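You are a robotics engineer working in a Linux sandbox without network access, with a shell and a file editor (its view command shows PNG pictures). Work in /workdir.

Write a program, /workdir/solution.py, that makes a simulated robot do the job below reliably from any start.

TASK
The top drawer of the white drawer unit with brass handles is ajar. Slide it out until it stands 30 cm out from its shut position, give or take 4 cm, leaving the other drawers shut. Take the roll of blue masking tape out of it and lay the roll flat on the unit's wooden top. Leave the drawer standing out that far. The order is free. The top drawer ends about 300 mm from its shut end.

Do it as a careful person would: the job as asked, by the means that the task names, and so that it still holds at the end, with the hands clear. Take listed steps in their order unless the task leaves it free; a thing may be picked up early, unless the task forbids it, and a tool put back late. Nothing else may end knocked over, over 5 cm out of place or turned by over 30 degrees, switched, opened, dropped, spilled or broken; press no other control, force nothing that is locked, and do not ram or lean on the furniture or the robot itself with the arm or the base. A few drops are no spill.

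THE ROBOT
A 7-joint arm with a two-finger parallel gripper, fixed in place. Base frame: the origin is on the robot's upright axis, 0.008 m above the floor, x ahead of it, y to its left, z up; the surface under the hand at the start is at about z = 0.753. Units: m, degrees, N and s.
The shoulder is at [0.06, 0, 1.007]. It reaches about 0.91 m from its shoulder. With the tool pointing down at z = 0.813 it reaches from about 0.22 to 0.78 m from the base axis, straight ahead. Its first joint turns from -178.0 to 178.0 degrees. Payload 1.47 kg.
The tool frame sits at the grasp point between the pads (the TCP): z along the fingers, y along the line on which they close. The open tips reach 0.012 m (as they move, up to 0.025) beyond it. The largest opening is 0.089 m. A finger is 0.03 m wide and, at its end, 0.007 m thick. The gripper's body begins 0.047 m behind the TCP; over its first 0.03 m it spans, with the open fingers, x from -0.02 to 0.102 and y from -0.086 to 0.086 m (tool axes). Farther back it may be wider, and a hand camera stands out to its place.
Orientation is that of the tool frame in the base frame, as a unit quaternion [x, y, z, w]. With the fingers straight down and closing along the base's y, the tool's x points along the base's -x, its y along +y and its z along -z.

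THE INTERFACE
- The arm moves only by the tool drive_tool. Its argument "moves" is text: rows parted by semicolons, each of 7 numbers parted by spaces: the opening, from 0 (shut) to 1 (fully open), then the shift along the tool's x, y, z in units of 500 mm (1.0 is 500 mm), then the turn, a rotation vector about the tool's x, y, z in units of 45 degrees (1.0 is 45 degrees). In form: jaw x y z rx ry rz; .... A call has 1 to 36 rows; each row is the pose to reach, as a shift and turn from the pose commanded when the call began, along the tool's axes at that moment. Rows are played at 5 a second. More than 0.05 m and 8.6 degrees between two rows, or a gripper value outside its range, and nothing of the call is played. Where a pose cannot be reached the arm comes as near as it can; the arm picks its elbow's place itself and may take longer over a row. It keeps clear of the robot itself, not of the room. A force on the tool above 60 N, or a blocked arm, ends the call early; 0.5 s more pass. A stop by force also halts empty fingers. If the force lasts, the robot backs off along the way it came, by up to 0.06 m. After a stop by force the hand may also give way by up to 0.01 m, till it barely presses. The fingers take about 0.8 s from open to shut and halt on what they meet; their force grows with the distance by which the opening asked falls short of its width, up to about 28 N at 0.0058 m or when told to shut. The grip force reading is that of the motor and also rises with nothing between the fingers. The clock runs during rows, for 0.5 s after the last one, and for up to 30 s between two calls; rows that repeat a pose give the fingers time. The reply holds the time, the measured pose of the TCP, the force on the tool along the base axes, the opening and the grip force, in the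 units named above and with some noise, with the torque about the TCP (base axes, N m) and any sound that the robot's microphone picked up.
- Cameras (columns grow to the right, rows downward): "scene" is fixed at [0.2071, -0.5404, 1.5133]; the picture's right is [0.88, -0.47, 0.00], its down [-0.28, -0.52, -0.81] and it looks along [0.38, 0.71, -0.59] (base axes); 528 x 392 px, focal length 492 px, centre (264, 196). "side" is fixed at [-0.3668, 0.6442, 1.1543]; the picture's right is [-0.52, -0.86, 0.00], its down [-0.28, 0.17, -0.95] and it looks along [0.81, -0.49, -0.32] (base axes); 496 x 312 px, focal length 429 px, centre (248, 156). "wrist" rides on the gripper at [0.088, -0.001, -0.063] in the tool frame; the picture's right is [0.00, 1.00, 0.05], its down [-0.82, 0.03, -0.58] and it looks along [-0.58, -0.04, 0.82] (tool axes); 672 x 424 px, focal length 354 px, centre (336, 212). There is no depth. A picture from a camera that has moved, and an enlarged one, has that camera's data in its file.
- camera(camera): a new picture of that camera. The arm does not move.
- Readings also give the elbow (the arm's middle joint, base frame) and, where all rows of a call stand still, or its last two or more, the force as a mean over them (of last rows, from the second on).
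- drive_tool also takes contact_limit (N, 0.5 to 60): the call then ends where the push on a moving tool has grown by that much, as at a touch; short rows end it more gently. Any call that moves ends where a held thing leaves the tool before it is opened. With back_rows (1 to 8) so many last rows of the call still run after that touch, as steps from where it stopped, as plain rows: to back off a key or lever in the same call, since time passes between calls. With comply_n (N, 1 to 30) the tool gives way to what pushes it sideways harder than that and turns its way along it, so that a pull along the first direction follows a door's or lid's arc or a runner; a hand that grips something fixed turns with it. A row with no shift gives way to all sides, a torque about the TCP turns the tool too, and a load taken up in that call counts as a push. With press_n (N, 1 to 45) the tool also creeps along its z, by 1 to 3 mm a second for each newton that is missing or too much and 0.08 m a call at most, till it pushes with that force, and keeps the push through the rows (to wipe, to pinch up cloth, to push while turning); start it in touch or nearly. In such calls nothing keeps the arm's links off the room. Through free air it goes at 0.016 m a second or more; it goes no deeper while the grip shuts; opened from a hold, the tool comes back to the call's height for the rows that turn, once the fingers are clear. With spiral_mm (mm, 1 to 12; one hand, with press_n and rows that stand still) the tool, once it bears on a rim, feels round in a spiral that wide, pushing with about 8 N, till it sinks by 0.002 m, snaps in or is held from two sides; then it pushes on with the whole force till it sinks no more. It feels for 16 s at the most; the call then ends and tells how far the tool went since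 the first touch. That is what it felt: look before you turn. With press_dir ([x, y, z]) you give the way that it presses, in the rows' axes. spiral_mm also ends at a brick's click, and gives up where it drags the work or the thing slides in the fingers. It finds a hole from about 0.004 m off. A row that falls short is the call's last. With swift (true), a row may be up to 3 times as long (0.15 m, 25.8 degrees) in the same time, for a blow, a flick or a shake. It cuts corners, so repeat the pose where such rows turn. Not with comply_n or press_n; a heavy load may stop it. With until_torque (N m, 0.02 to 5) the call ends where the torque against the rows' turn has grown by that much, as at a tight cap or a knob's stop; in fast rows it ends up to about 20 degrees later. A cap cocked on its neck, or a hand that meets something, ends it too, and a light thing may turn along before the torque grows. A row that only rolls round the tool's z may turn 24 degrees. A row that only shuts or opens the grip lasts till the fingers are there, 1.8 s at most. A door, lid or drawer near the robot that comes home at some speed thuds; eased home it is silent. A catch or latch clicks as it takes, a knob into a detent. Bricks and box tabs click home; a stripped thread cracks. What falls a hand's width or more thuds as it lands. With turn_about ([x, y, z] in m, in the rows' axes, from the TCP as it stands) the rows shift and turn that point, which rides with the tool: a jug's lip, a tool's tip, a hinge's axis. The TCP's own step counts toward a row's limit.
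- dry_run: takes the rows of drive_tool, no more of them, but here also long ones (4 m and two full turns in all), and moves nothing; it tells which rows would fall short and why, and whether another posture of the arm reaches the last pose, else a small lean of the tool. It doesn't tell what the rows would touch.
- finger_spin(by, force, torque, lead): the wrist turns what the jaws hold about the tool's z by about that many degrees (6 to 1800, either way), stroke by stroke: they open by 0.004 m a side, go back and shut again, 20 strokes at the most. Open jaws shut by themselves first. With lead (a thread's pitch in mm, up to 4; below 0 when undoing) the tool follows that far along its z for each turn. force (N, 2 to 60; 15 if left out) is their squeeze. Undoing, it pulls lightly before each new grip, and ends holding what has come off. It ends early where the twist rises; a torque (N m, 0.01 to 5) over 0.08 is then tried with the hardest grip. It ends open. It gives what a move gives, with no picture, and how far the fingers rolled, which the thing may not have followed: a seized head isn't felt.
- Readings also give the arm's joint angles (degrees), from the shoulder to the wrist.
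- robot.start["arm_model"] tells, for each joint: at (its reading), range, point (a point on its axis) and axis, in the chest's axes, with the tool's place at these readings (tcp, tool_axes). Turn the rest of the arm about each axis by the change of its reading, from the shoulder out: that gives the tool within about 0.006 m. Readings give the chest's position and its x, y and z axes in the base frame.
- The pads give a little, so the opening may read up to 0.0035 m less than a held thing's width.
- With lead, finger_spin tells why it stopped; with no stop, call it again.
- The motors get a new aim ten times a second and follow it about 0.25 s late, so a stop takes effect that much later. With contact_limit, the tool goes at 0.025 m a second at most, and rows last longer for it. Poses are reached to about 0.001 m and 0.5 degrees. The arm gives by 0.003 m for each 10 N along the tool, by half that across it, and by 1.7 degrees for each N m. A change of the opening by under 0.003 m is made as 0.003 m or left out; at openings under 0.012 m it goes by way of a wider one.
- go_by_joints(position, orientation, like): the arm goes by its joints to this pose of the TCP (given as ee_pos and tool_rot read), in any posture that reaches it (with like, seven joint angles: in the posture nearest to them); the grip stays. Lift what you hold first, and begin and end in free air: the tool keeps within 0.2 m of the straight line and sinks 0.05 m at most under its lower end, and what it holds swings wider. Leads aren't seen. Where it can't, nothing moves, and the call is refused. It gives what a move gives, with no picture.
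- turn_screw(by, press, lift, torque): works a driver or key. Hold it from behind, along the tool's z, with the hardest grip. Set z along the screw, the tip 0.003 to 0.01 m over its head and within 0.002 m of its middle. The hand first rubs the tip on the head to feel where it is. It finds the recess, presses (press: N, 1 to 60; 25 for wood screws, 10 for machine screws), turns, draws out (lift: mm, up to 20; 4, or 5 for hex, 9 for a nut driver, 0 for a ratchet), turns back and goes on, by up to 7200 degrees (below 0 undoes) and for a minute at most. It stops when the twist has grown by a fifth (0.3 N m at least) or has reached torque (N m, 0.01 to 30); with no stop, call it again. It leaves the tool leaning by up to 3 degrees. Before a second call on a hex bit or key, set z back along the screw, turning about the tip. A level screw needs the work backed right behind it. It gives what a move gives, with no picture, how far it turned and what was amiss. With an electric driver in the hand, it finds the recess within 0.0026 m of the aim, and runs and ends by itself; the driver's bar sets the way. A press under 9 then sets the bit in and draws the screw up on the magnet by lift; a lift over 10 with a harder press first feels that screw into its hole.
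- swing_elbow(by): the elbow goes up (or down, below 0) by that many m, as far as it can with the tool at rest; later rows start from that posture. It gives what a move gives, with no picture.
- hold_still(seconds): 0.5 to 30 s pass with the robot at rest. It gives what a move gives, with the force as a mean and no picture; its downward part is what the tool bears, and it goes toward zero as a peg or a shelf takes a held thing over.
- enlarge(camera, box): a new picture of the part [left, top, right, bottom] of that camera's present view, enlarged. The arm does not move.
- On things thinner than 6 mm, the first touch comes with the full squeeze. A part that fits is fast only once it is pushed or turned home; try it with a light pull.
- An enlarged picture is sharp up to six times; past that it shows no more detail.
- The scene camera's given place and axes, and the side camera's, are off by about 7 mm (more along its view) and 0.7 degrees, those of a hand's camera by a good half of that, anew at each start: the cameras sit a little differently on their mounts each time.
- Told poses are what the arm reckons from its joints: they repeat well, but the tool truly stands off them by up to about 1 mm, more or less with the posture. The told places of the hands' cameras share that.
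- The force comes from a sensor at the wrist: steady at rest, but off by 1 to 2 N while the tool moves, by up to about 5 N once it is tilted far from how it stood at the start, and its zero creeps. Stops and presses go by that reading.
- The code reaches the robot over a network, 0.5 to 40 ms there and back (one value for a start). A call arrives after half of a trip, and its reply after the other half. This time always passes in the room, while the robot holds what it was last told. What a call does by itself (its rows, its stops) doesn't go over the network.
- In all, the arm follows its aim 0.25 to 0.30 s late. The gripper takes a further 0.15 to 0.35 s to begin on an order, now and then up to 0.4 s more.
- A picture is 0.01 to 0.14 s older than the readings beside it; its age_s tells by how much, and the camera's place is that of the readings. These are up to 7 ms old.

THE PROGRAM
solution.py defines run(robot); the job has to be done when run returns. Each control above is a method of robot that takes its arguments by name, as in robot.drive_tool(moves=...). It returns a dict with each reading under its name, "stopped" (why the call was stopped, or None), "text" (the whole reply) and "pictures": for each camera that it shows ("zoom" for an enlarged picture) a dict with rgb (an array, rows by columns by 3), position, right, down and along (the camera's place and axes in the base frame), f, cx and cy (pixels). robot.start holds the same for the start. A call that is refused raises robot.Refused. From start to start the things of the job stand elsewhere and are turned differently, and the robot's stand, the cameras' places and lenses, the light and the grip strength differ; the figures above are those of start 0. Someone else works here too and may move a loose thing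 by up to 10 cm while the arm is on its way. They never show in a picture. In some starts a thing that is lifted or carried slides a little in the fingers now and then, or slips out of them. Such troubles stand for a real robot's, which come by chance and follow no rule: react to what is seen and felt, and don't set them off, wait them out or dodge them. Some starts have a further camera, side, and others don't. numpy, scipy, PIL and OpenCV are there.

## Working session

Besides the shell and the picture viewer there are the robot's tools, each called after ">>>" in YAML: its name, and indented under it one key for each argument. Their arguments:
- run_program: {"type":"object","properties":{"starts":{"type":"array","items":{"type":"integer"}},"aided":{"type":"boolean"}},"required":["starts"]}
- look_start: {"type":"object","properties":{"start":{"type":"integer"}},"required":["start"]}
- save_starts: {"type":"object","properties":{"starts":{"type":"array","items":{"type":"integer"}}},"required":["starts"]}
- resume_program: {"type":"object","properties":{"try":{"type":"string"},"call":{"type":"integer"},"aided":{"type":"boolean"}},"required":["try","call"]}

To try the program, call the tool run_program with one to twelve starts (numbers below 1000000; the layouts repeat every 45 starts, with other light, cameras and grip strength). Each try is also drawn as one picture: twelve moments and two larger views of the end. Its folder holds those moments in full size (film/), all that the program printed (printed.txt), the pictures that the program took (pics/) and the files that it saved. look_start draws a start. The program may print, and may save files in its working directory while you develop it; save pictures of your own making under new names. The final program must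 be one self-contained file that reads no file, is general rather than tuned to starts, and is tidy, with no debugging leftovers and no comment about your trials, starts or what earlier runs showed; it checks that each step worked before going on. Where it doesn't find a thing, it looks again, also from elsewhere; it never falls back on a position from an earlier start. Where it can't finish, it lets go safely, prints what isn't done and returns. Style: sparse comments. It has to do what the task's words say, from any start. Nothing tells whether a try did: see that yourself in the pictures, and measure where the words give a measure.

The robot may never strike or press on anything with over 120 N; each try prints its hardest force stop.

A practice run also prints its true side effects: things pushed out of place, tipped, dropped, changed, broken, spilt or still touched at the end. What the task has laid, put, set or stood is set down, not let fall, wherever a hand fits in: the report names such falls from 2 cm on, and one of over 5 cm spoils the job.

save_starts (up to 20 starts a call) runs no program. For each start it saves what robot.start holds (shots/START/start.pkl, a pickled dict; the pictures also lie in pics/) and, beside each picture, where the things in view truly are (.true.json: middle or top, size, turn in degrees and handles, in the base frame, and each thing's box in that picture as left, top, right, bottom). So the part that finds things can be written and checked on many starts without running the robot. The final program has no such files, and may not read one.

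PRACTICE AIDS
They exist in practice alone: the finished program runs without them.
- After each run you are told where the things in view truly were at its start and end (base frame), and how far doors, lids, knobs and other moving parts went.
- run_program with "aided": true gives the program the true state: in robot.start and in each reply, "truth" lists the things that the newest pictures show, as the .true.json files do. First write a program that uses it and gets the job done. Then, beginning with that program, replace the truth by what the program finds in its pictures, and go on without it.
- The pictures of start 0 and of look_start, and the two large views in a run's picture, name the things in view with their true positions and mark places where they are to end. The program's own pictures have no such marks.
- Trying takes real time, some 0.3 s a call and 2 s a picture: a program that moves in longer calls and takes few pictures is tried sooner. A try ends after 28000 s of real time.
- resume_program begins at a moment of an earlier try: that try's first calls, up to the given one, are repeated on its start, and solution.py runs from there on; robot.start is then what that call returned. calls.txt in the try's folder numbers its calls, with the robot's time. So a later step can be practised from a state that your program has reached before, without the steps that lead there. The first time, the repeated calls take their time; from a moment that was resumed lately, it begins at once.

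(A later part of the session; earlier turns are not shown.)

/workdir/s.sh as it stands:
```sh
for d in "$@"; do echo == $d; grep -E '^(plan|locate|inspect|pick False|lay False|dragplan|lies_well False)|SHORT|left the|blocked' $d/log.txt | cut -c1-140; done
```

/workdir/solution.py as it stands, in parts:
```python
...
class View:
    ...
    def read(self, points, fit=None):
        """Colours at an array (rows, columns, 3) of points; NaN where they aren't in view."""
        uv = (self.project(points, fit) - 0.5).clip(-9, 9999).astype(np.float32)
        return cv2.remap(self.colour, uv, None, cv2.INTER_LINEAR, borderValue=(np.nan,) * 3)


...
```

>>> run_program:
  starts: [180,212,77,138]

```text
start 180: the program ran to its end; ended at 196 s after 93 calls; force stops 0; side effects: none; picture: runs/037_start180/film.png
truly, at the start (base frame, m): top drawer middle [0.67, 0.253, 0.677], slid to 0.06 (shut 0.0, open 0.475); top of the drawer unit top [0.802, 0.239, 0.771], turned -96.0 degrees; kitchen scale tare button middle [0.599, 0.16, 0.79], slid to -0.0 (shut 0.0, open 0.002); weighing cup middle [0.646, 0.386, 0.796], turned -96.0 degrees; kitchen scale middle [0.694, 0.196, 0.779], turned -102.0 degrees; model grit tub lid middle [0.842, 0.361, 0.825], turned -38.0 degrees
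truly, at the end (base frame, m): top drawer middle [0.43, 0.276, 0.677], slid to 0.3011 (shut 0.0, open 0.475); masking tape middle [0.848, 0.068, 0.784], turned 49.0 degrees; top of the drawer unit top [0.802, 0.239, 0.771], turned -96.0 degrees; kitchen scale tare button middle [0.599, 0.16, 0.79], slid to -0.0 (shut 0.0, open 0.002); clothes peg's jaw middle [0.376, 0.174, 0.675], turned to -0.0 degrees (shut 0.0, open 14.0); clothes peg's jaw middle [0.405, 0.172, 0.675], turned to -0.0 degrees (shut 0.0, open 14.0); clothes peg middle [0.376, 0.181, 0.668], turned -91.0 degrees; pencil middle [0.462, 0.393, 0.669], turned -22.0 degrees; clothes peg's jaw middle [0.436, 0.169, 0.675], turned to -0.0 degrees (shut 0.0, open 14.0); clothes peg middle [0.406, 0.178, 0.668], turned -100.0 degrees; weighing cup middle [0.646, 0.386, 0.796], turned -96.0 degrees; clothes peg middle [0.436, 0.175, 0.668], turned -88.0 degrees; ruler middle [0.559, 0.338, 0.666], turned 27.0 degrees; kitchen scale middle [0.694, 0.196, 0.779], turned -102.0 degrees
truly, parts that move: top drawer slides from 0 (shut) to 475 (open) mm: 60 at the start, 60 to 339.1 on the way, 301.1 at the end; kitchen scale tare button slides from 0 (shut) to 2 (open) mm: -0 at the start, -0 to -0 on the way, -0 at the end; dial turns from 0 (shut) to 355 (open) degrees: 0 at the start, 0 to 0 on the way, 0 at the end; curing box lid turns from 0 (shut) to 105 (open) degrees: -0 at the start, -0 to -0 on the way, -0 at the end; turntable platter turns from 0 (shut) to 360 (open) degrees: 0 at the start, 0 to 0 on the way, 0 at the end; second drawer slides from 0 (shut) to 475 (open) mm: 0 at the start, 0 to 0 on the way, 0 at the end; clothes peg's jaw turns from 0 (shut) to 14 (open) degrees: -0 at the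 start, -0 to -0 on the way, -0 at the end; clothes peg's jaw turns from 0 (shut) to 14 (open) degrees: -0 at the start, -0 to -0 on the way, -0 at the end
Done: the roll lies on the top and the drawer stands 30 cm out.

start 212: the program ran to its end; ended at 240 s after 107 calls; force stops 0; side effects: none; picture: runs/037_start212/film.png
truly, at the start (base frame, m): top drawer middle [0.604, -0.274, 0.682], slid to 0.06 (shut 0.0, open 0.475); top of the drawer unit top [0.698, -0.368, 0.775], turned -135.0 degrees; weighing cup middle [0.632, -0.144, 0.8], turned -171.0 degrees; model grit tub lid middle [0.727, -0.244, 0.83], turned -94.0 degrees; model grit tub middle [0.73, -0.244, 0.803], turned -94.0 degrees
truly, at the end (base frame, m): top drawer middle [0.46, -0.129, 0.682], slid to 0.2643 (shut 0.0, open 0.475); masking tape middle [0.793, -0.355, 0.788], turned -82.0 degrees; top of the drawer unit top [0.698, -0.368, 0.775], turned -135.0 degrees; weighing cup middle [0.632, -0.144, 0.8], turned -171.0 degrees; clothes peg's jaw middle [0.36, -0.179, 0.68], turned to -0.0 degrees (shut 0.0, open 14.0); clothes peg's jaw middle [0.38, -0.2, 0.68], turned to -0.0 degrees (shut 0.0, open 14.0); clothes peg middle [0.364, -0.175, 0.673], turned -130.0 degrees; clothes peg middle [0.385, -0.196, 0.673], turned -139.0 degrees; clothes peg's jaw middle [0.403, -0.222, 0.68], turned to -0.0 degrees (shut 0.0, open 14.0); clothes peg middle [0.406, -0.217, 0.673], turned -127.0 degrees; pencil middle [0.591, -0.048, 0.673], turned -45.0 degrees; ruler middle [0.611, -0.126, 0.671], turned -45.0 degrees; kitchen scale tare button middle [0.454, -0.381, 0.794], slid to -0.0 (shut 0.0, open 0.002); model grit tub lid middle [0.727, -0.244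, 0.83], turned -94.0 degrees; kitchen scale middle [0.556, -0.38, 0.784], turned -122.0 degrees; model grit tub middle [0.73, -0.244, 0.803], turned -94.0 degrees
truly, parts that move: top drawer slides from 0 (shut) to 475 (open) mm: 60 at the start, 59.8 to 266.2 on the way, 264.3 at the end; kitchen scale tare button slides from 0 (shut) to 2 (open) mm: -0 at the start, -0 to -0 on the way, -0 at the end; dial turns from 0 (shut) to 355 (open) degrees: 0 at the start, 0 to 0 on the way, 0 at the end; curing box lid turns from 0 (shut) to 105 (open) degrees: -0 at the start, -0 to -0 on the way, -0 at the end; turntable platter turns from 0 (shut) to 360 (open) degrees: 0 at the start, 0 to 0 on the way, 0 at the end; second drawer slides from 0 (shut) to 475 (open) mm: 0 at the start, 0 to 0 on the way, 0 at the end; clothes peg's jaw turns from 0 (shut) to 14 (open) degrees: -0 at the start, -0 to -0 on the way, -0 at the end; clothes peg's jaw turns from 0 (shut) to 14 (open) degrees: -0 at the start, -0 to -0 on the way, -0 at the end
Done: the roll lies on the top and the drawer stands 26 cm out.

start 77: the program ran to its end; ended at 180 s after 86 calls; force stops 0; side effects: none; picture: runs/037_start77/film.png
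truly, at the start (base frame, m): top drawer middle [0.604, -0.274, 0.682], slid to 0.06 (shut 0.0, open 0.475); top of the drawer unit top [0.698, -0.368, 0.775], turned -135.0 degrees; kitchen scale tare button middle [0.454, -0.381, 0.794], slid to -0.0 (shut 0.0, open 0.002); weighing cup middle [0.632, -0.144, 0.8], turned -171.0 degrees; kitchen scale middle [0.556, -0.38, 0.784], turned -122.0 degrees; model grit tub lid middle [0.727, -0.244, 0.83], turned -94.0 degrees; model grit tub middle [0.73, -0.244, 0.803], turned -94.0 degrees; turntable switch middle [0.232, -0.489, 0.776], turned to -7.0 degrees (shut -7.0, open 7.0); turntable platter middle [0.308, -0.565, 0.792], turned to 0.0 degrees (shut 0.0, open 360.0)
truly, at the end (base frame, m): top drawer middle [0.459, -0.128, 0.682], slid to 0.2653 (shut 0.0, open 0.475); masking tape middle [0.793, -0.361, 0.788], turned -66.0 degrees; top of the drawer unit top [0.698, -0.368, 0.775], turned -135.0 degrees; weighing cup middle [0.632, -0.144, 0.8], turned -171.0 degrees; clothes peg's jaw middle [0.359, -0.179, 0.68], turned to -0.0 degrees (shut 0.0, open 14.0); clothes peg's jaw middle [0.38, -0.199, 0.68], turned to -0.0 degrees (shut 0.0, open 14.0); clothes peg middle [0.363, -0.174, 0.673], turned -130.0 degrees; clothes peg middle [0.384, -0.195, 0.673], turned -139.0 degrees; clothes peg's jaw middle [0.402, -0.221, 0.68], turned to -0.0 degrees (shut 0.0, open 14.0); pencil middle [0.59, -0.047, 0.673], turned -45.0 degrees; kitchen scale tare button middle [0.454, -0.381, 0.794], slid to -0.0 (shut 0.0, open 0.002); ruler middle [0.611, -0.125, 0.671], turned -45.0 degrees; model grit tub lid middle [0.727, -0.244, 0.83], turned -94.0 degrees; kitchen scale middle [0.556, -0.38, 0.784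], turned -122.0 degrees; model grit tub middle [0.73, -0.244, 0.803], turned -94.0 degrees
truly, parts that move: top drawer slides from 0 (shut) to 475 (open) mm: 60 at the start, 59.6 to 266.1 on the way, 265.3 at the end; kitchen scale tare button slides from 0 (shut) to 2 (open) mm: -0 at the start, -0 to -0 on the way, -0 at the end; turntable switch turns from -7 (shut) to 7 (open) degrees: -7 at the start, -7 to -7 on the way, -7 at the end; turntable platter turns from 0 (shut) to 360 (open) degrees: 0 at the start, 0 to 0 on the way, 0 at the end; dial turns from 0 (shut) to 355 (open) degrees: 0 at the start, 0 to 0 on the way, 0 at the end; curing box lid turns from 0 (shut) to 105 (open) degrees: -0 at the start, -0 to -0 on the way, -0 at the end; second drawer slides from 0 (shut) to 475 (open) mm: 0 at the start, 0 to 0 on the way, 0 at the end; clothes peg's jaw turns from 0 (shut) to 14 (open) degrees: -0 at the start, -0 to -0 on the way, -0 at the end
Done: the roll lies on the top and the drawer stands 27 cm out.

start 138: the program ran to its end; ended at 234 s after 108 calls; force stops 0; side effects: none; picture: runs/037_start138/film.png
truly, at the start (base frame, m): top drawer middle [0.616, 0.349, 0.692], slid to 0.06 (shut 0.0, open 0.475); top of the drawer unit top [0.749, 0.359, 0.785], turned -86.0 degrees; weighing cup middle [0.568, 0.443, 0.811], turned -67.0 degrees; kitchen scale tare button middle [0.569, 0.208, 0.804], slid to -0.0 (shut 0.0, open 0.002); kitchen scale middle [0.636, 0.285, 0.794], turned -74.0 degrees
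truly, at the end (base frame, m): top drawer middle [0.375, 0.33, 0.692], slid to 0.3024 (shut 0.0, open 0.475); masking tape middle [0.836, 0.204, 0.797], turned -95.0 degrees; top of the drawer unit top [0.749, 0.359, 0.785], turned -86.0 degrees; clothes peg's jaw middle [0.336, 0.22, 0.69], turned to -0.0 degrees (shut 0.0, open 14.0); clothes peg's jaw middle [0.365, 0.222, 0.69], turned to -0.0 degrees (shut 0.0, open 14.0); weighing cup middle [0.568, 0.443, 0.811], turned -67.0 degrees; clothes peg middle [0.335, 0.226, 0.683], turned -81.0 degrees; clothes peg's jaw middle [0.396, 0.225, 0.69], turned to -0.0 degrees (shut 0.0, open 14.0); clothes peg middle [0.364, 0.229, 0.683], turned -90.0 degrees; clothes peg middle [0.394, 0.231, 0.683], turned -78.0 degrees; kitchen scale tare button middle [0.569, 0.208, 0.804], slid to -0.0 (shut 0.0, open 0.002); ruler middle [0.42, 0.439, 0.681], turned 3.0 degrees; pencil middle [0.415, 0.488, 0.684], turned 4.0 degrees; kitchen scale middle [0.636, 0.285, 0.794], turned -74.0 degrees; model grit tub lid middle [0.676, 0.476, 0.84], turned -39.0 degrees; model grit tub middle [0.678, 0.478, 0.813], turned -39.0 degrees
truly, parts that move: top drawer slides from 0 (shut) to 475 (open) mm: 60 at the start, 59.8 to 314.4 on the way, 302.4 at the end; kitchen scale tare button slides from 0 (shut) to 2 (open) mm: -0 at the start, -0 to -0 on the way, -0 at the end; dial turns from 0 (shut) to 355 (open) degrees: 0 at the start, 0 to 0 on the way, 0 at the end; curing box lid turns from 0 (shut) to 105 (open) degrees: -0 at the start, -0 to -0 on the way, -0 at the end; turntable platter turns from 0 (shut) to 360 (open) degrees: 0 at the start, 0 to 0 on the way, 0 at the end; clothes peg's jaw turns from 0 (shut) to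 14 (open) degrees: -0 at the start, -0 to -0 on the way, -0 at the end; clothes peg's jaw turns from 0 (shut) to 14 (open) degrees: -0 at the start, -0 to -0 on the way, -0 at the end; clothes peg's jaw turns from 0 (shut) to 14 (open) degrees: -0 at the start, -0 to -0 on the way, -0 at the end
Done: the roll lies on the top and the drawer stands 30 cm out.
```

```bash
cd /workdir && sh s.sh runs/037_* | grep -v "plan None"; for s in 180 212 77 138; do grep -h -A5 dragplan runs/037_start$s/log.txt | grep -v "^--" | awk 'NR%6==0' | sed 's/\[ *[-0-9]\+ \+[-0-9 ]*\]//' | cut -c1-110; done
```

```text
== runs/037_start138
locate_roll [ 0.142 -0.012 -0.105  0.054] opening 0.300 
locate_roll [ 0.125 -0.012 -0.105  0.053] opening 0.315 
dragplan ((-2, 79), array([ 0.077, -0.012, -0.082]), array([-0.023, -0.012, -0.082]))
locate_roll [ 0.027 -0.013 -0.105  0.053] opening 0.315 
dragplan ((-10, 79), array([-0.013, -0.013, -0.081]), array([-0.073, -0.013, -0.081]))
locate_roll [-0.033 -0.01  -0.105  0.053] opening 0.315 
plan ((0, 35), (-15, 35), array([ 0.364, -0.162,  0.   ,  0.053]), 'h 0.055') 1.8s
inspect_top [ 0.365 -0.161  0.002  0.053] opening 0.315 
== runs/037_start180
locate_roll [ 0.108 -0.078 -0.105  0.056] opening 0.300 
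locate_roll [ 0.075 -0.083 -0.105  0.059] opening 0.338 
dragplan ((-10, 79), array([ 0.029, -0.083, -0.079]), array([-0.071, -0.043, -0.079]))
locate_roll [-0.023 -0.044 -0.105  0.061] opening 0.338 
plan ((0, 35), (-30, 35), array([ 0.352, -0.168,  0.   ,  0.061]), 'h 0.095') 0.6s
inspect_top [ 0.353 -0.166  0.002  0.061] opening 0.338 
== runs/037_start212
locate_roll [ 0.104  0.021 -0.105  0.057] opening 0.260 
dragplan ((-2, 72), array([ 0.053,  0.021, -0.08 ]), array([-0.047,  0.021, -0.08 ]))
locate_roll [ 0.091  0.023 -0.105  0.057] opening 0.265 
dragplan ((-2, 70), array([ 0.047,  0.023, -0.08 ]), array([-0.053,  0.023, -0.08 ]))
locate_roll [-0.01   0.025 -0.105  0.058] opening 0.265 
plan ((-20, 35), (15, 35), array([0.352, 0.072, 0.   , 0.058]), 'h 0.055') 1.4s
inspect_top [0.349 0.077 0.002 0.058] opening 0.265 
== runs/037_start77
locate_roll [ 0.093  0.029 -0.105  0.056] opening 0.267 
dragplan ((-2, 72), array([ 0.05 ,  0.029, -0.08 ]), array([-0.05 ,  0.009, -0.08 ]))
locate_roll [ 0.     0.009 -0.105  0.058] opening 0.267 
plan ((-40, 45), (15, 45), array([0.352, 0.072, 0.   , 0.058]), 'h 0.055') 1.3s
inspect_top [ 0.352  0.072 -0.     0.058] opening 0.267 
    119.5 [-0.089 -0.042 -0.046] miss 3  F [3.0, -0.8, 1.4] w 0.0 8.0  
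    102.6 [-0.075  0.021 -0.047] miss 3  F [0.3, -0.3, 0.2] w 0.0 8.0  
    153.8 [-0.07   0.023 -0.047] miss 3  F [0.2, -0.2, 0.1] w 0.0 8.0  
    89.1 [-0.069  0.01  -0.047] miss 3  F [0.1, 0.4, 0.2] w 0.0 8.0  
    114.9 [-0.053 -0.012 -0.049] miss 4  F [-0.1, 0.2, 0.0] w 0.0 8.0  
    161.7 [-0.092 -0.011 -0.049] miss 4  F [-0.3, 0.1, -0.2] w 0.0 8.0  
```

```bash
cd /workdir && cat src/*.py > solution.py && wc -l solution.py && awk 'length>120' solution.py | wc -l && grep -n "trace\|truth\|open(" solution.py; python -c "import ast;ast.parse(open('solution.py').read())"
```

```text
1027 solution.py
0
```

```bash
cd /workdir && sed -n 1,520p solution.py
```

```text
"""Open the top drawer to 30 cm and lay the roll of tape from it on the unit's top.

Planning is done in the unit's frame: its origin is the middle of the wooden top's
front edge, x points into the unit, y to the left and z up.
"""
import itertools

import cv2
import numpy as np
from scipy import ndimage
from scipy.optimize import least_squares
from scipy.spatial.transform import Rotation

GOAL, TOLERANCE = 0.30, 0.04
UP = np.array([0.0, 0.0, 1.0])
CELL = 0.003

# The drawer unit.
ROUGH_HEIGHT = 0.777
TOP_HALF, TOP_DEPTH, TOP_THICK = 0.236, 0.57, 0.016
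PANEL_HALF, PANEL_THICK, PANEL_TOP, PANEL_SHUT = 0.223, 0.018, -0.022, 0.0148
BOX_HALF, BOX_WALL, BOX_TOP, FLOOR = 0.178, 0.012, -0.048, -0.105
RAIL_FRONT, RAIL_BOTTOM = 0.024, -0.036

# The roll: usual radius; its height and its cardboard core as shares of the radius.
ROLL_RADIUS, ROLL_HEIGHT, ROLL_CORE = 0.056, 0.44, 0.72
LEVEL_DOUBT = 0.009

# The hand.
JAW_MAX, TIP, FINGER_HALF = 0.089, 0.025, 0.015
CORNER = np.array([-FINGER_HALF, 0.0, TIP])
PINCH_OPENING, TIP_GAP, MAX_STRETCH = 0.045, 0.0045, 0.632

# How far under the top the shut fingertips get, at the roll's height, for each lean.
UNDER_TOP = {79: 0.078, 76: 0.064, 74: 0.058, 72: 0.053, 70: 0.049}

# Room kept round the carried roll, and how far it may sag in the fingers.
CARRY_GAP, DROOP = 0.005, 0.024

# Where the hand goes to look at the top: position, heading and lean.
TOP_VIEWS = (((0.12, 0.08, 0.27), 10, 38), ((0.21, -0.09, 0.25), 0, 38))


class Failure(Exception):
    pass


def turn_z(angle):
    c, s = np.cos(angle), np.sin(angle)
    return np.array([[c, -s, 0], [s, c, 0], [0, 0, 1]])


def attitude(heading, lean=0.0):
    """Fingers down and leaning toward the heading, which is the camera's side."""
    turn = Rotation.from_euler("ZY", [heading, -lean], degrees=True)
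    return turn.as_matrix() @ np.diag([1.0, -1.0, -1.0])


def disc(radius):
    return cv2.getStructuringElement(cv2.MORPH_ELLIPSE, (2 * radius + 1, 2 * radius + 1))


class View:
    """A wrist picture as log brightness, warmth (red over blue) and greenness."""

    def __init__(self, picture, tcp, tool_axes, width):
        self.position = np.array(picture["position"], float)
        self.axes = np.array([picture["right"], picture["down"], picture["along"]], float).T
        self.f = picture["f"]
        self.centre = np.array([picture["cx"], picture["cy"]], float)
        rgb = cv2.GaussianBlur(np.asarray(picture["rgb"], np.float32), (0, 0), 0.8)
        r, g, b = np.log(rgb + 8).transpose(2, 0, 1)
        self.colour = np.dstack([(r + g + b) / 3, r - b, g - (r + b) / 2])
        for side in (-1, 1):
            finger = np.array([[x, side * (width / 2 + y), z] for x in (-0.02, 0.02)
                               for y, z in ((-0.005, 0.027), (0.015, 0.027), (-0.005, -0.05), (0.05, -0.05))])
            outline = self.project(tcp + finger @ tool_axes.T).astype(np.int32)
            cv2.fillConvexPoly(self.colour, cv2.convexHull(outline), (np.nan,) * 3)

    def pose(self, fit=None):
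        """The camera in the base frame or, corrected by a fit, in the unit's frame."""
        if fit is None:
            return self.position, self.axes
        back = turn_z(fit[3]).T
        return (back @ (self.position + self.axes @ fit[4:7] - fit[:3]),
                back @ self.axes @ Rotation.from_rotvec(fit[7:10]).as_matrix())

    def project(self, points, fit=None):
        position, axes = self.pose(fit)
        local = (points - position) @ axes
        return self.centre + self.f * local[..., :2] / np.maximum(local[..., 2:], 1e-3)

    def read(self, points, fit=None):
        """Colours at an array (rows, columns, 3) of points; NaN where they aren't in view."""
        uv = (self.project(points, fit) - 0.5).clip(-9, 9999).astype(np.float32)
        return cv2.remap(self.colour, uv, None, cv2.INTER_LINEAR, borderValue=(np.nan,) * 3)


def grid(xs, ys, z):
    x, y = np.meshgrid(xs, ys, indexing="ij")
    return np.dstack([x, y, np.full_like(x, z)])


def search_unit(views, shoulder):
    """Best match for a wooden edge facing the robot, with a white panel and a brass handle ahead."""
    cell = 0.004
    plane = grid(np.arange(0.15, 0.9, cell), np.arange(-0.75, 0.75, cell), ROUGH_HEIGHT - shoulder[2])

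    def mean(image, x0, x1, y0, y1):
        size = (max(1, round((y1 - y0) / cell)), max(1, round((x1 - x0) / cell)))
        shift = np.float32([[1, 0, -round((y0 + y1) / 2 / cell)], [0, 1, -round((x0 + x1) / 2 / cell)]])
        return cv2.warpAffine(cv2.blur(image, size, borderType=cv2.BORDER_CONSTANT), shift, image.shape[::-1])

    def rise(image, axis):
        return np.roll(image, -1, axis) - np.roll(image, 1, axis)

    best = (-np.inf, None)
    for yaw in np.radians(np.arange(-90, 90, 1.5)):
        points = shoulder + plane @ turn_z(yaw).T
        total, count = 0, 0
        for view in views:
            light, warm, _ = view.read(points).transpose(2, 0, 1)
            across, along = (np.abs(rise(light, axis)) + np.abs(rise(warm, axis)) for axis in (1, 0))
            ridge = np.tanh((light - np.roll(light, -5, 0)) / 0.3) + 0.5 * np.tanh((light - np.roll(light, 5, 0)) / 0.2)
            brass = warm - np.maximum(np.roll(warm, 20, 1), np.roll(warm, -20, 1))
            cues = [np.tanh(rise(warm, 0) / 0.2), np.tanh((across - along) / 0.4), ridge, np.tanh(brass / 0.3).clip(0)]
            total, count = total + np.nan_to_num(cues), count + np.isfinite(cues)
        front, sides, ridge, brass = total / np.maximum(count, 1)
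        panel = mean(ridge, -0.006, 0.006, -PANEL_HALF, PANEL_HALF) + mean(brass, -0.028, -0.012, -0.03, 0.03)
        ahead = np.array([np.roll(panel, k, 0) for k in range(5, 28)])
        score = (2 * mean(front, 0, 0, -TOP_HALF, TOP_HALF) + ahead.max(axis=0)
                 + sum(0.5 * mean(sides, 0, 0.15, y, y) for y in (-TOP_HALF, TOP_HALF)))
        i, j = np.unravel_index(score.argmax(), score.shape)
        if score[i, j] > best[0]:
            opening = PANEL_SHUT + cell * (5 + ahead[:, i, j].argmax())
            best = (score[i, j], np.r_[points[i, j], yaw, np.zeros(6), opening])
    return best


def unit_edges(eye, opening):
    """Points on the unit's outline: place, outward normal, colour cue and whether they ride with the drawer."""
    wood, white = (0.3, 1.0, 0.0), (1.0, -0.5, 0.0)
    panel = PANEL_SHUT - opening
    front = -TOP_THICK if eye[0] < 0 else 0.0
    lines = [((0, -0.22, front), (0, 0.22, front), (-1, 0, 0), wood, 0, 30)]
    for side in (-1, 1):
        z = -TOP_THICK if side * eye[1] > TOP_HALF else 0.0
        x, y = panel + side * PANEL_THICK / 2, side * PANEL_HALF
        lines += [((0.01, side * TOP_HALF, z), (0.4, side * TOP_HALF, z), (0, side, 0), wood, 0, 30),
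                  ((x, -0.2, PANEL_TOP), (x, 0.2, PANEL_TOP), (side, 0, 0), white, 1, 20),
                  ((panel - 0.003, y, PANEL_TOP), (panel + 0.003, y, PANEL_TOP), (0, side, 0), white, 1, 3)]
    rows = [(point, normal, cue, rides) for a, b, normal, cue, rides, count in lines
            for point in np.linspace(a, b, count)]
    return [np.array(column, float) for column in zip(*rows)]


def refine_unit(views, fit, height=None):
    """Fit to the pictures' edges: origin (3), yaw, the camera's shift (3) and turn (3) on its mount, opening."""
    if height is not None:
        fit = np.r_[fit[:2], height, fit[3:]]
    for reach in (0.016, 0.010, 0.006, 0.004):
        offsets = np.arange(-reach, reach + 1e-6, 0.0005)
        matches = []
        for view in views:
            points, normals, cues, rides = unit_edges(view.pose(fit)[0], fit[10])
            tangents = np.cross(UP, normals)
            scan = points[:, None] + offsets[:, None] * normals[:, None]
            contrast = np.mean([view.read(scan + (t * tangents - 0.001 * normals)[:, None], fit)
                                - view.read(scan + (t * tangents + 0.001 * normals)[:, None], fit)
                                for t in (-0.003, 0, 0.003)], axis=0)
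            contrast = (contrast * cues[:, None]).sum(axis=2)
            found = points + offsets[contrast.argmax(axis=1), None] * normals
            pixels = view.project(found, fit)
            across = (view.project(found + 0.01 * tangents, fit) - pixels)[:, ::-1] * (1, -1)
            across /= np.linalg.norm(across, axis=1, keepdims=True) + 1e-9
            keep = contrast.max(axis=1) > 0.05
            matches.append((view, points[keep], np.outer(rides[keep], (1, 0, 0)), pixels[keep], across[keep]))

        def residuals(trial):
            misses = [((view.project(points + slide * (fit[10] - trial[10]), trial) - pixels) * across).sum(axis=1)
                      for view, points, slide, pixels, across in matches]
            felt = 0.0 if height is None else (trial[2] - height) / 0.003
            return np.concatenate(misses + [np.tile(np.r_[felt, trial[4:7] / 0.012, trial[7:10] / 0.018], 100)])

        result = least_squares(residuals, fit, loss="cauchy", f_scale=reach * 200, x_scale=0.01)
        fit = result.x
    misses = result.fun[:-700]
    return fit, (np.abs(misses) < 1.5).sum() / max(len(misses), 60)


def furniture(opening):
    """The unit as boxes, each a low and a high corner."""
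    inner = PANEL_SHUT - opening + PANEL_THICK / 2
    boxes = [((0, -TOP_HALF, -TOP_THICK), (TOP_DEPTH, TOP_HALF, 0)),
             ((RAIL_FRONT, -TOP_HALF, RAIL_BOTTOM), (TOP_DEPTH, TOP_HALF, 0)),
             ((inner - PANEL_THICK, -PANEL_HALF, -0.2), (inner, PANEL_HALF, PANEL_TOP)),
             ((inner, -BOX_HALF, -0.2), (inner + BOX_WALL, BOX_HALF, BOX_TOP))]
    for side in (-1, 1):
        boxes += [((inner, side * BOX_HALF, -0.2), (TOP_DEPTH, side * (BOX_HALF + BOX_WALL), BOX_TOP)),
                  ((RAIL_FRONT, side * (BOX_HALF + BOX_WALL), -0.2), (TOP_DEPTH, side * TOP_HALF, 0))]
    return np.sort(np.array(boxes, float), axis=1)


def box_distance(points, boxes):
    nearest = np.inf
    for low, high in boxes:
        outside = np.maximum(low - points, points - high)
        nearest = np.minimum(nearest, np.linalg.norm(outside.clip(0), axis=-1) + outside.max(axis=-1).clip(None, 0))
    return nearest


def hidden(eye, points, boxes):
    covered = np.zeros(points.shape[:-1], bool)
    rays = points - eye + 1e-9
    for low, high in boxes:
        a, b = (low - 0.002 - eye) / rays, (high + 0.002 - eye) / rays
        enter, leave = np.minimum(a, b).max(axis=-1), np.maximum(a, b).min(axis=-1)
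        covered |= (enter < leave) & (enter < 1) & (leave > 0)
    return covered


class Clutter:
    """Loose things on a level surface, as masks over a grid with the height of each."""

    def __init__(self, points, layers):
        self.corner = points[0, 0] - (4 * CELL, 4 * CELL, 0)
        padded = [(np.pad(np.pad(mask, 3, "edge"), 1), height) for mask, height in layers if mask.any()]
        self.layers = [(CELL * (ndimage.distance_transform_edt(~mask) - ndimage.distance_transform_edt(mask)), height)
                       for mask, height in padded]

    def distance(self, points):
        local = points - self.corner
        nearest = np.full(points.shape[:-1], 1.0)
        for field, height in self.layers:
            cells = np.rint(local[..., :2] / CELL).astype(int)
            inside = cells.clip(0, np.array(field.shape) - 1)
            beside = field[inside[..., 0], inside[..., 1]] + CELL * np.abs(cells - inside).max(axis=-1)
            above = local[..., 2] - height
            gap = np.hypot(beside.clip(0), above.clip(0)) + np.maximum(beside, above).clip(None, 0)
            nearest = np.minimum(nearest, gap)
        return np.where(local[..., 2] < -0.012, 1.0, nearest)


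def morph(mask, operation, radius):
    return cv2.morphologyEx(mask.astype(np.uint8), operation, disc(radius)) > 0


def map_top(views, fit):
    """Whatever shows as smooth wood in one of the views is free."""
    points = grid(np.arange(0.006, 0.52, CELL), np.arange(0.008 - TOP_HALF, TOP_HALF - 0.007, CELL), 0.0)
    free, dark = (np.zeros(points.shape[:2], bool) for _ in range(2))
    for view in views:
        colour = view.read(points, fit)
        seen = np.isfinite(colour[..., 0])
        if seen.sum() < 2000:
            continue
        wood = np.median(colour[colour[..., 1] > np.nanpercentile(colour[..., 1], 60)], axis=0)
        light, warm, green = (colour - wood).transpose(2, 0, 1).astype(np.float32)
        weight = cv2.GaussianBlur(np.float32(seen), (0, 0), 1.2) + 1e-6
        smooth = cv2.GaussianBlur(np.nan_to_num(light), (0, 0), 1.2) / weight
        other = (np.abs(warm) > 0.26) | (np.abs(green) > 0.15) | (np.abs(light - smooth) > 0.06)
        other = ndimage.binary_fill_holes(morph(other, cv2.MORPH_CLOSE, 3))
        labels, _ = ndimage.label(other, np.ones((3, 3)))
        other &= np.bincount(labels.ravel())[labels] > 5
        free |= seen & ~other
        dark |= (light < -0.3) & (warm < -0.26)
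    taken = ~morph(free, cv2.MORPH_OPEN, 6)
    scale = morph(morph(ndimage.binary_fill_holes(dark & taken), cv2.MORPH_OPEN, 15), cv2.MORPH_DILATE, 8)
    vessels = morph(morph(taken & ~scale, cv2.MORPH_OPEN, 6), cv2.MORPH_DILATE, 2)
    bottles = taken & (points[..., 0] > 0.42)
    return Clutter(points, [(taken, 0.021), (vessels, 0.065), (bottles, 0.25)])


def roll_depths(eye, points, roll):
    """For rays through points on the level of the roll's top: how far inside its outline, and outside its core."""
    x, y, level, radius = roll
    start = points[..., :2] - (x, y)
    run = (points - eye)[..., :2] * ROLL_HEIGHT * radius / (eye[2] - points[..., 2:])
    along = (-(start * run).sum(axis=-1) / ((run * run).sum(axis=-1) + 1e-12)).clip(0, 1)
    return (radius - np.linalg.norm(start + along[..., None] * run, axis=-1),
            np.linalg.norm(start, axis=-1) - ROLL_CORE * radius)


def onto_roll(eye, rays, roll):
    return eye + rays * (roll[2] + ROLL_HEIGHT * roll[3] - eye[2]) / rays[..., 2:]


def map_floor(views, fit, opening, roll):
    """Coloured things on the drawer's white floor, apart from the roll."""
    points = grid(np.arange(RAIL_FRONT + BOX_WALL - opening, 0.1, CELL), np.arange(-BOX_HALF, BOX_HALF, CELL), FLOOR)
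    free, taken = (np.zeros(points.shape[:2], bool) for _ in range(2))
    for view in views:
        eye = view.pose(fit)[0]
        colour = view.read(points, fit)
        seen = np.isfinite(colour[..., 0]) & ~hidden(eye, points, furniture(opening))
        seen &= roll_depths(eye, onto_roll(eye, points - eye, roll), roll)[0] < -0.002
        if seen.sum() > 500:
            other = colour[..., 1] > np.percentile(colour[..., 1][seen], 40) + 0.35
            free |= seen & ~morph(other, cv2.MORPH_DILATE, 1)
            taken |= seen & other
    taken &= ~free
    ruler = morph(morph(taken, cv2.MORPH_OPEN, 4), cv2.MORPH_DILATE, 3)
    return Clutter(points, [(taken, 0.003), (morph(taken & ~ruler, cv2.MORPH_DILATE, 1), 0.015)])


def find_roll(views, fit, white, opening, level, radius=None, near=None):
    """The roll as (x, y, level of its underside, radius) and the quality of the match, or (None, 0)."""
    sights = []
    for view in views:
        eye, axes = view.pose(fit)
        colour = view.colour[1::3, 1::3] - white
        v, u = np.mgrid[1.5:view.colour.shape[0]:3, 1.5:view.colour.shape[1]:3]
        rays = np.dstack([u - view.centre[0], v - view.centre[1], np.full_like(u, view.f)]) @ axes.T
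        blue = ((-colour[..., 1] / 2 - colour[..., 2] - 0.25) / 0.13).clip(0, 1)
        points = onto_roll(eye, rays, (0, 0, level, radius or ROLL_RADIUS))
        keep = np.isfinite(blue) & (rays[..., 2] < 0) & ~hidden(eye, points, furniture(opening))
        keep &= (np.abs(points[..., 1]) < TOP_HALF + 0.04) & (points[..., 0] < TOP_DEPTH)
        keep &= points[..., 0] > (-opening if level < RAIL_BOTTOM else -0.05)
        sights.append((eye, rays[keep], blue[keep], points[keep, :2]))
    spots = np.vstack([points[blue > 0.9] for _, _, blue, points in sights])
    if near is not None:
        spots = spots[np.linalg.norm(spots - near[:2], axis=1) < 0.09]
    if len(spots) < 30:
        return None, 0.0
    some = spots[::len(spots) // 200 + 1]
    close = np.linalg.norm(some[:, None] - some, axis=2) < 0.11
    seed = some[close[close.sum(axis=1).argmax()]].mean(axis=0)
    for k, (eye, rays, blue, points) in enumerate(sights):
        keep = np.flatnonzero(np.linalg.norm(points - seed, axis=1) < 0.125)
        keep = keep[np.linspace(0, len(keep) - 1, min(len(keep), 5000)).astype(int)]
        sights[k] = eye, rays[keep], blue[keep]
    observed = np.concatenate([blue for _, _, blue in sights])

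    def render(roll, soft=0.001):
        depths = [np.minimum(*roll_depths(eye, onto_roll(eye, rays, roll), roll)) for eye, rays, _ in sights]
        return 0.5 + 0.5 * np.tanh(np.concatenate(depths) / soft)

    def residuals(roll, soft):
        doubt = 0.002 if len(views) > 1 else 0.0001, 0.0002 if radius else 0.001
        return np.r_[render(roll, soft) - observed, (roll[2:] - (level, radius or ROLL_RADIUS)) / doubt]

    steps = np.arange(-0.06, 0.061, 0.01)
    roll = min((np.r_[seed + (dx, dy), level, radius or ROLL_RADIUS] for dx in steps for dy in steps),
               key=lambda trial: np.square(render(trial, 0.004) - observed).sum())
    for soft in (0.003, 0.001):
        roll = least_squares(residuals, roll, args=(soft,), x_scale=0.01, bounds=((-1, -1, level - 0.002, 0), 1)).x
    model = render(roll)
    quality = np.minimum(model, observed).sum() / np.maximum(model, observed).sum()
    return (roll, quality) if quality > 0.45 and 0.045 < roll[3] < 0.068 else (None, 0.0)


def measure_opening(view, fit, expected):
    """The opening, from the bright upper face of the front panel with the room beyond it; or None."""
    openings = np.arange(max(0.03, expected - 0.15), expected + 0.1, 0.001)

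    def strip(offset):
        return view.read(grid(PANEL_SHUT - openings + offset, np.arange(-0.21, 0.21, 0.005), PANEL_TOP), fit)

    def share(evidence):
        return np.nansum(np.tanh(evidence), axis=1) / np.isfinite(evidence).sum(axis=1).clip(30)

    outer = strip(-0.006) - strip(-0.012)
    inner = strip(0.006) - strip(0.012)
    beyond = np.maximum(np.linalg.norm(outer[..., 1:], axis=2) / 0.08, outer[..., 0] / 0.5)
    score = 2 * share(beyond) + share(inner[..., 0] / 0.15) - np.abs(openings - expected)
    return openings[score.argmax()] if score.max() > 2.0 else None


def shell(low, high, spacing):
    axes = [np.linspace(a, b, int(np.ceil(abs(b - a) / spacing)) + 1) for a, b in zip(low, high)]
    points = np.stack(np.meshgrid(*axes), axis=-1).reshape(-1, 3)
    return points[(np.isclose(points, low) | np.isclose(points, high)).any(axis=1)]


def hand_points(opening, camera):
    """The outside of the hand and wrist in the tool's frame."""
    half = opening / 2
    parts = [shell((-0.021, -0.052, -0.055), (0.021, 0.052, -0.047), 0.018),
             shell((-0.029, -0.052, -0.09), (0.029, 0.052, -0.055), 0.018),
             shell((-0.054, -0.022, -0.115), (-0.03, 0.022, -0.075), 0.025),
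             shell((-0.04, -0.045, -0.29), (0.04, 0.045, -0.12), 0.03),
             shell((-0.022, -0.016, -0.03), (0.022, 0.016, 0.002), 0.022) @ camera[1].T + camera[0]]
    for side in (-1, 1):
        for out, z0, z1 in ((0.008, 0.015, TIP), (0.013, -0.019, 0.015), (0.03, -0.033, -0.019), (0.05, -0.06, -0.035)):
            parts.append(shell((-FINGER_HALF, side * half, z0), (FINGER_HALF, side * (half + out), z1), 0.017))
    return np.vstack(parts)


def pinch_pose(roll, heading, lean, side):
    """One finger in the roll's hole and one outside it, their lowest corner just above the surface."""
    axes, angle = attitude(heading, lean), np.radians(lean)
    depth = ROLL_HEIGHT * roll[3] - TIP_GAP
    ahead = (depth * np.tan(angle) - 2 * FINGER_HALF * np.cos(angle)) / 2
    corner = roll[:3] + turn_z(np.radians(heading)) @ (ahead, side * 0.76 * roll[3], TIP_GAP)
    return corner - axes @ CORNER, axes


def reach_pose(corner, heading, flattest):
    """Shut fingers with their lowest corner at a point, as flat as passing under the top needs."""
    depth = corner[0] + 0.052 * abs(np.sin(np.radians(heading)))
    axes = attitude(heading, min(np.interp(depth, (0.01, 0.025, 0.04, 0.05, 0.06), (50, 60, 72, 77, 79)), flattest))
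    return corner - axes @ CORNER, axes


def shifted(pose, shift):
    return pose[0] + shift, pose[1]


class Planner:
    """Chooses how to take the roll and where to lay it, in the unit's frame."""

    def __init__(self, camera, shoulder, opening, top, floor=None):
        self.shoulder, self.opening, self.top, self.floor = shoulder, opening, top, floor
        self.open_hand, self.shut_hand = hand_points(PINCH_OPENING, camera), hand_points(0.0, camera)
        surroundings = [((-1, TOP_HALF + 0.06, -1), (1, 1, 1)),
                        ((0.1, -1, -1), (1, -TOP_HALF - 0.05, 0.13)),
                        ((-1, -1, -1), (1, -TOP_HALF, -0.01)),
                        ((-1, -1, -1), (-opening, 1, -0.01))]
        self.boxes = np.vstack([furniture(opening), surroundings])

    def room(self, points):
        return np.minimum(box_distance(points, self.boxes), self.top.distance(points)).min(axis=-1)

    def floor_room(self, points):
        return self.floor.distance(points).min() if self.floor else 1.0

    @staticmethod
    def swept(hand, poses):
        return np.vstack([position + hand @ axes.T for position, axes in poses])

    def bearing(self, points):
        return np.degrees(np.arctan2(points[..., 1] - self.shoulder[1], points[..., 0] - self.shoulder[0]))

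    def stretch(self, positions, axes):
        """Distance from the shoulder to the wrist."""
        wrist = positions - 0.247 * axes[:, 2] - self.shoulder
        along = wrist @ axes[:, 2]
        return np.hypot(along, np.sqrt((wrist * wrist).sum(axis=-1) - along ** 2) - 0.076)

    def panel_pose(self, opening):
        poses = [(np.array([PANEL_SHUT - opening, y, PANEL_TOP + TIP - 0.018]), attitude(90))
                 for y in (0.06, 0.09, 0.03, 0.12, 0.0, -0.03)]
        return max(poses, key=lambda pose: min(self.top.distance(self.swept(self.open_hand, [pose])).min(), 0.015))

    def way_out(self, roll, pose):
        """Poses that take the pinched roll up, away from the drawer's walls and out from under the top."""
        lift = 0.028 * UP
        if roll[2] > RAIL_BOTTOM:
            return [shifted(pose, lift)]
        low = np.array([RAIL_FRONT + BOX_WALL - self.opening, -BOX_HALF]) + roll[3]
        high = np.array([0.0, BOX_HALF]) - roll[3]
        clear = np.r_[roll[:2].clip(low + 0.018, high - 0.018) - roll[:2], 0]
        if clear[0] >= 0:
            return [shifted(pose, lift), shifted(pose, lift + clear)]
        back = pose[1][:, 2] * lift[2] / pose[1][2, 2]
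        back[1] = np.clip(back[1], min(low[1] + 0.006 - roll[1], 0), max(high[1] - 0.006 - roll[1], 0))
        return [shifted(pose, back), shifted(pose, (min(back[0], clear[0]), clear[1], lift[2]))]

    def grasps(self, roll):
        found = []
        for lean, cost in ((0, 0.002), (20, 0.0), (35, 0.001), (45, 0.01)):
            for heading in range(-50, 181, 10):
                for side in (-1, 1):
                    pose = pinch_pose(roll, heading, lean, side)
                    way = [pose] + self.way_out(roll, pose)
                    points = self.swept(self.open_hand, way + [shifted(way[-1], 0.04 * UP)])
                    room = self.room(points[points[:, 2] > roll[2] + 0.012])
                    if room > 0.004 and self.stretch(*pose) < MAX_STRETCH:
                        loose = self.floor_room(points)
                        score = (min(room, 0.015) + min(loose, 0.008) + 4 * min(loose, 0) - cost
                                 - 2e-5 * abs(heading - self.bearing(pose[0])))
                        found.append((score, heading, lean, side))
        return sorted(found, reverse=True)

    def spots(self, radius, avoid):
        points = grid(np.arange(0.04, 0.4, 0.006), np.arange(-0.198, 0.2, 0.006), 0.0).reshape(-1, 3)
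        gap = self.top.distance(points) - radius
        margin = np.minimum(points[:, 0], TOP_HALF - np.abs(points[:, 1])) - radius
        score = (gap.clip(None, 0.025) + 2 * gap.clip(None, 0.01) + 0.5 * margin.clip(None, 0.025)
                 + 2 * margin.clip(None, 0.005) - 0.03 * points[:, 0])
        keep = (gap > 0.002) & (margin > -0.012)
        for place in avoid:
            score -= 0.05 * (np.linalg.norm(points[:, :2] - place[:2], axis=1) < 0.05)
        return points[keep], score[keep]

    def placements(self, spots, radius, lean, side):
        found = []
        for heading in range(-75, 136, 15):
            offset, axes = pinch_pose(np.array([0, 0, 0, radius]), heading, lean, side)
            stretch = self.stretch(spots[0] + offset, axes)
            score = spots[1] - 0.3 * (stretch - 0.6).clip(0) - 6e-5 * np.abs(heading - self.bearing(spots[0]))
            chosen = [k for k in np.argsort(-score) if stretch[k] < MAX_STRETCH][:60]
            if chosen:
                hand = offset + self.open_hand @ axes.T
                room = self.room(spots[0][chosen, None] + hand[(hand[:, 2] > 0.015) & (hand[:, 2] < 0.15)])
                score = score[chosen] + room.clip(None, 0.015) + 2 * room.clip(None, 0.006)
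                if room[score.argmax()] > 0:
                    found.append((score.max(), heading, np.r_[spots[0][chosen[score.argmax()]], radius]))
        return sorted(found, key=lambda entry: -entry[0])

    def route(self, start, end, outline):
        """A way for the roll's middle that passes beside the things on the top rather than over them."""
        routes = []
        for via in [(start + end) / 2, *itertools.product((end[0] / 2, end[0]), (0.06, 0.03, 0.0, -0.03))]:
            corners = np.array([start, via, end])
            marks = np.r_[0, np.linalg.norm(np.diff(corners, axis=0), axis=1).cumsum()]
            steps = np.linspace(0, marks[-1], max(13, int(marks[-1] / 0.019) + 2))
            route = np.column_stack([np.interp(steps, marks, axis) for axis in corners.T] + [0 * steps])
            gaps = self.top.distance(route[:, None] + outline + 0.031 * UP).min(axis=1)
            routes.append((marks[-1] * (0.014 - gaps.clip(-0.02, 0.012).mean()), route))
        return min(routes, key=lambda entry: entry[0])[1]

    def carry(self, roll, grasp, spot, end_heading):
        """Poses from the pinch to just above the spot, as low as the things on the top allow."""
        heading, lean, side = grasp
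        pose = pinch_pose(roll, *grasp)
        way = self.way_out(roll, pose)
        outline = np.array([turn_z(angle) @ (share * roll[3], 0, 0)
                            for angle in np.arange(0, 6.3, 0.3) for share in (0.5, 1)])
        route = self.route(roll[:2] + (way[-1][0] - pose[0])[:2], spot[:2], outline)
```

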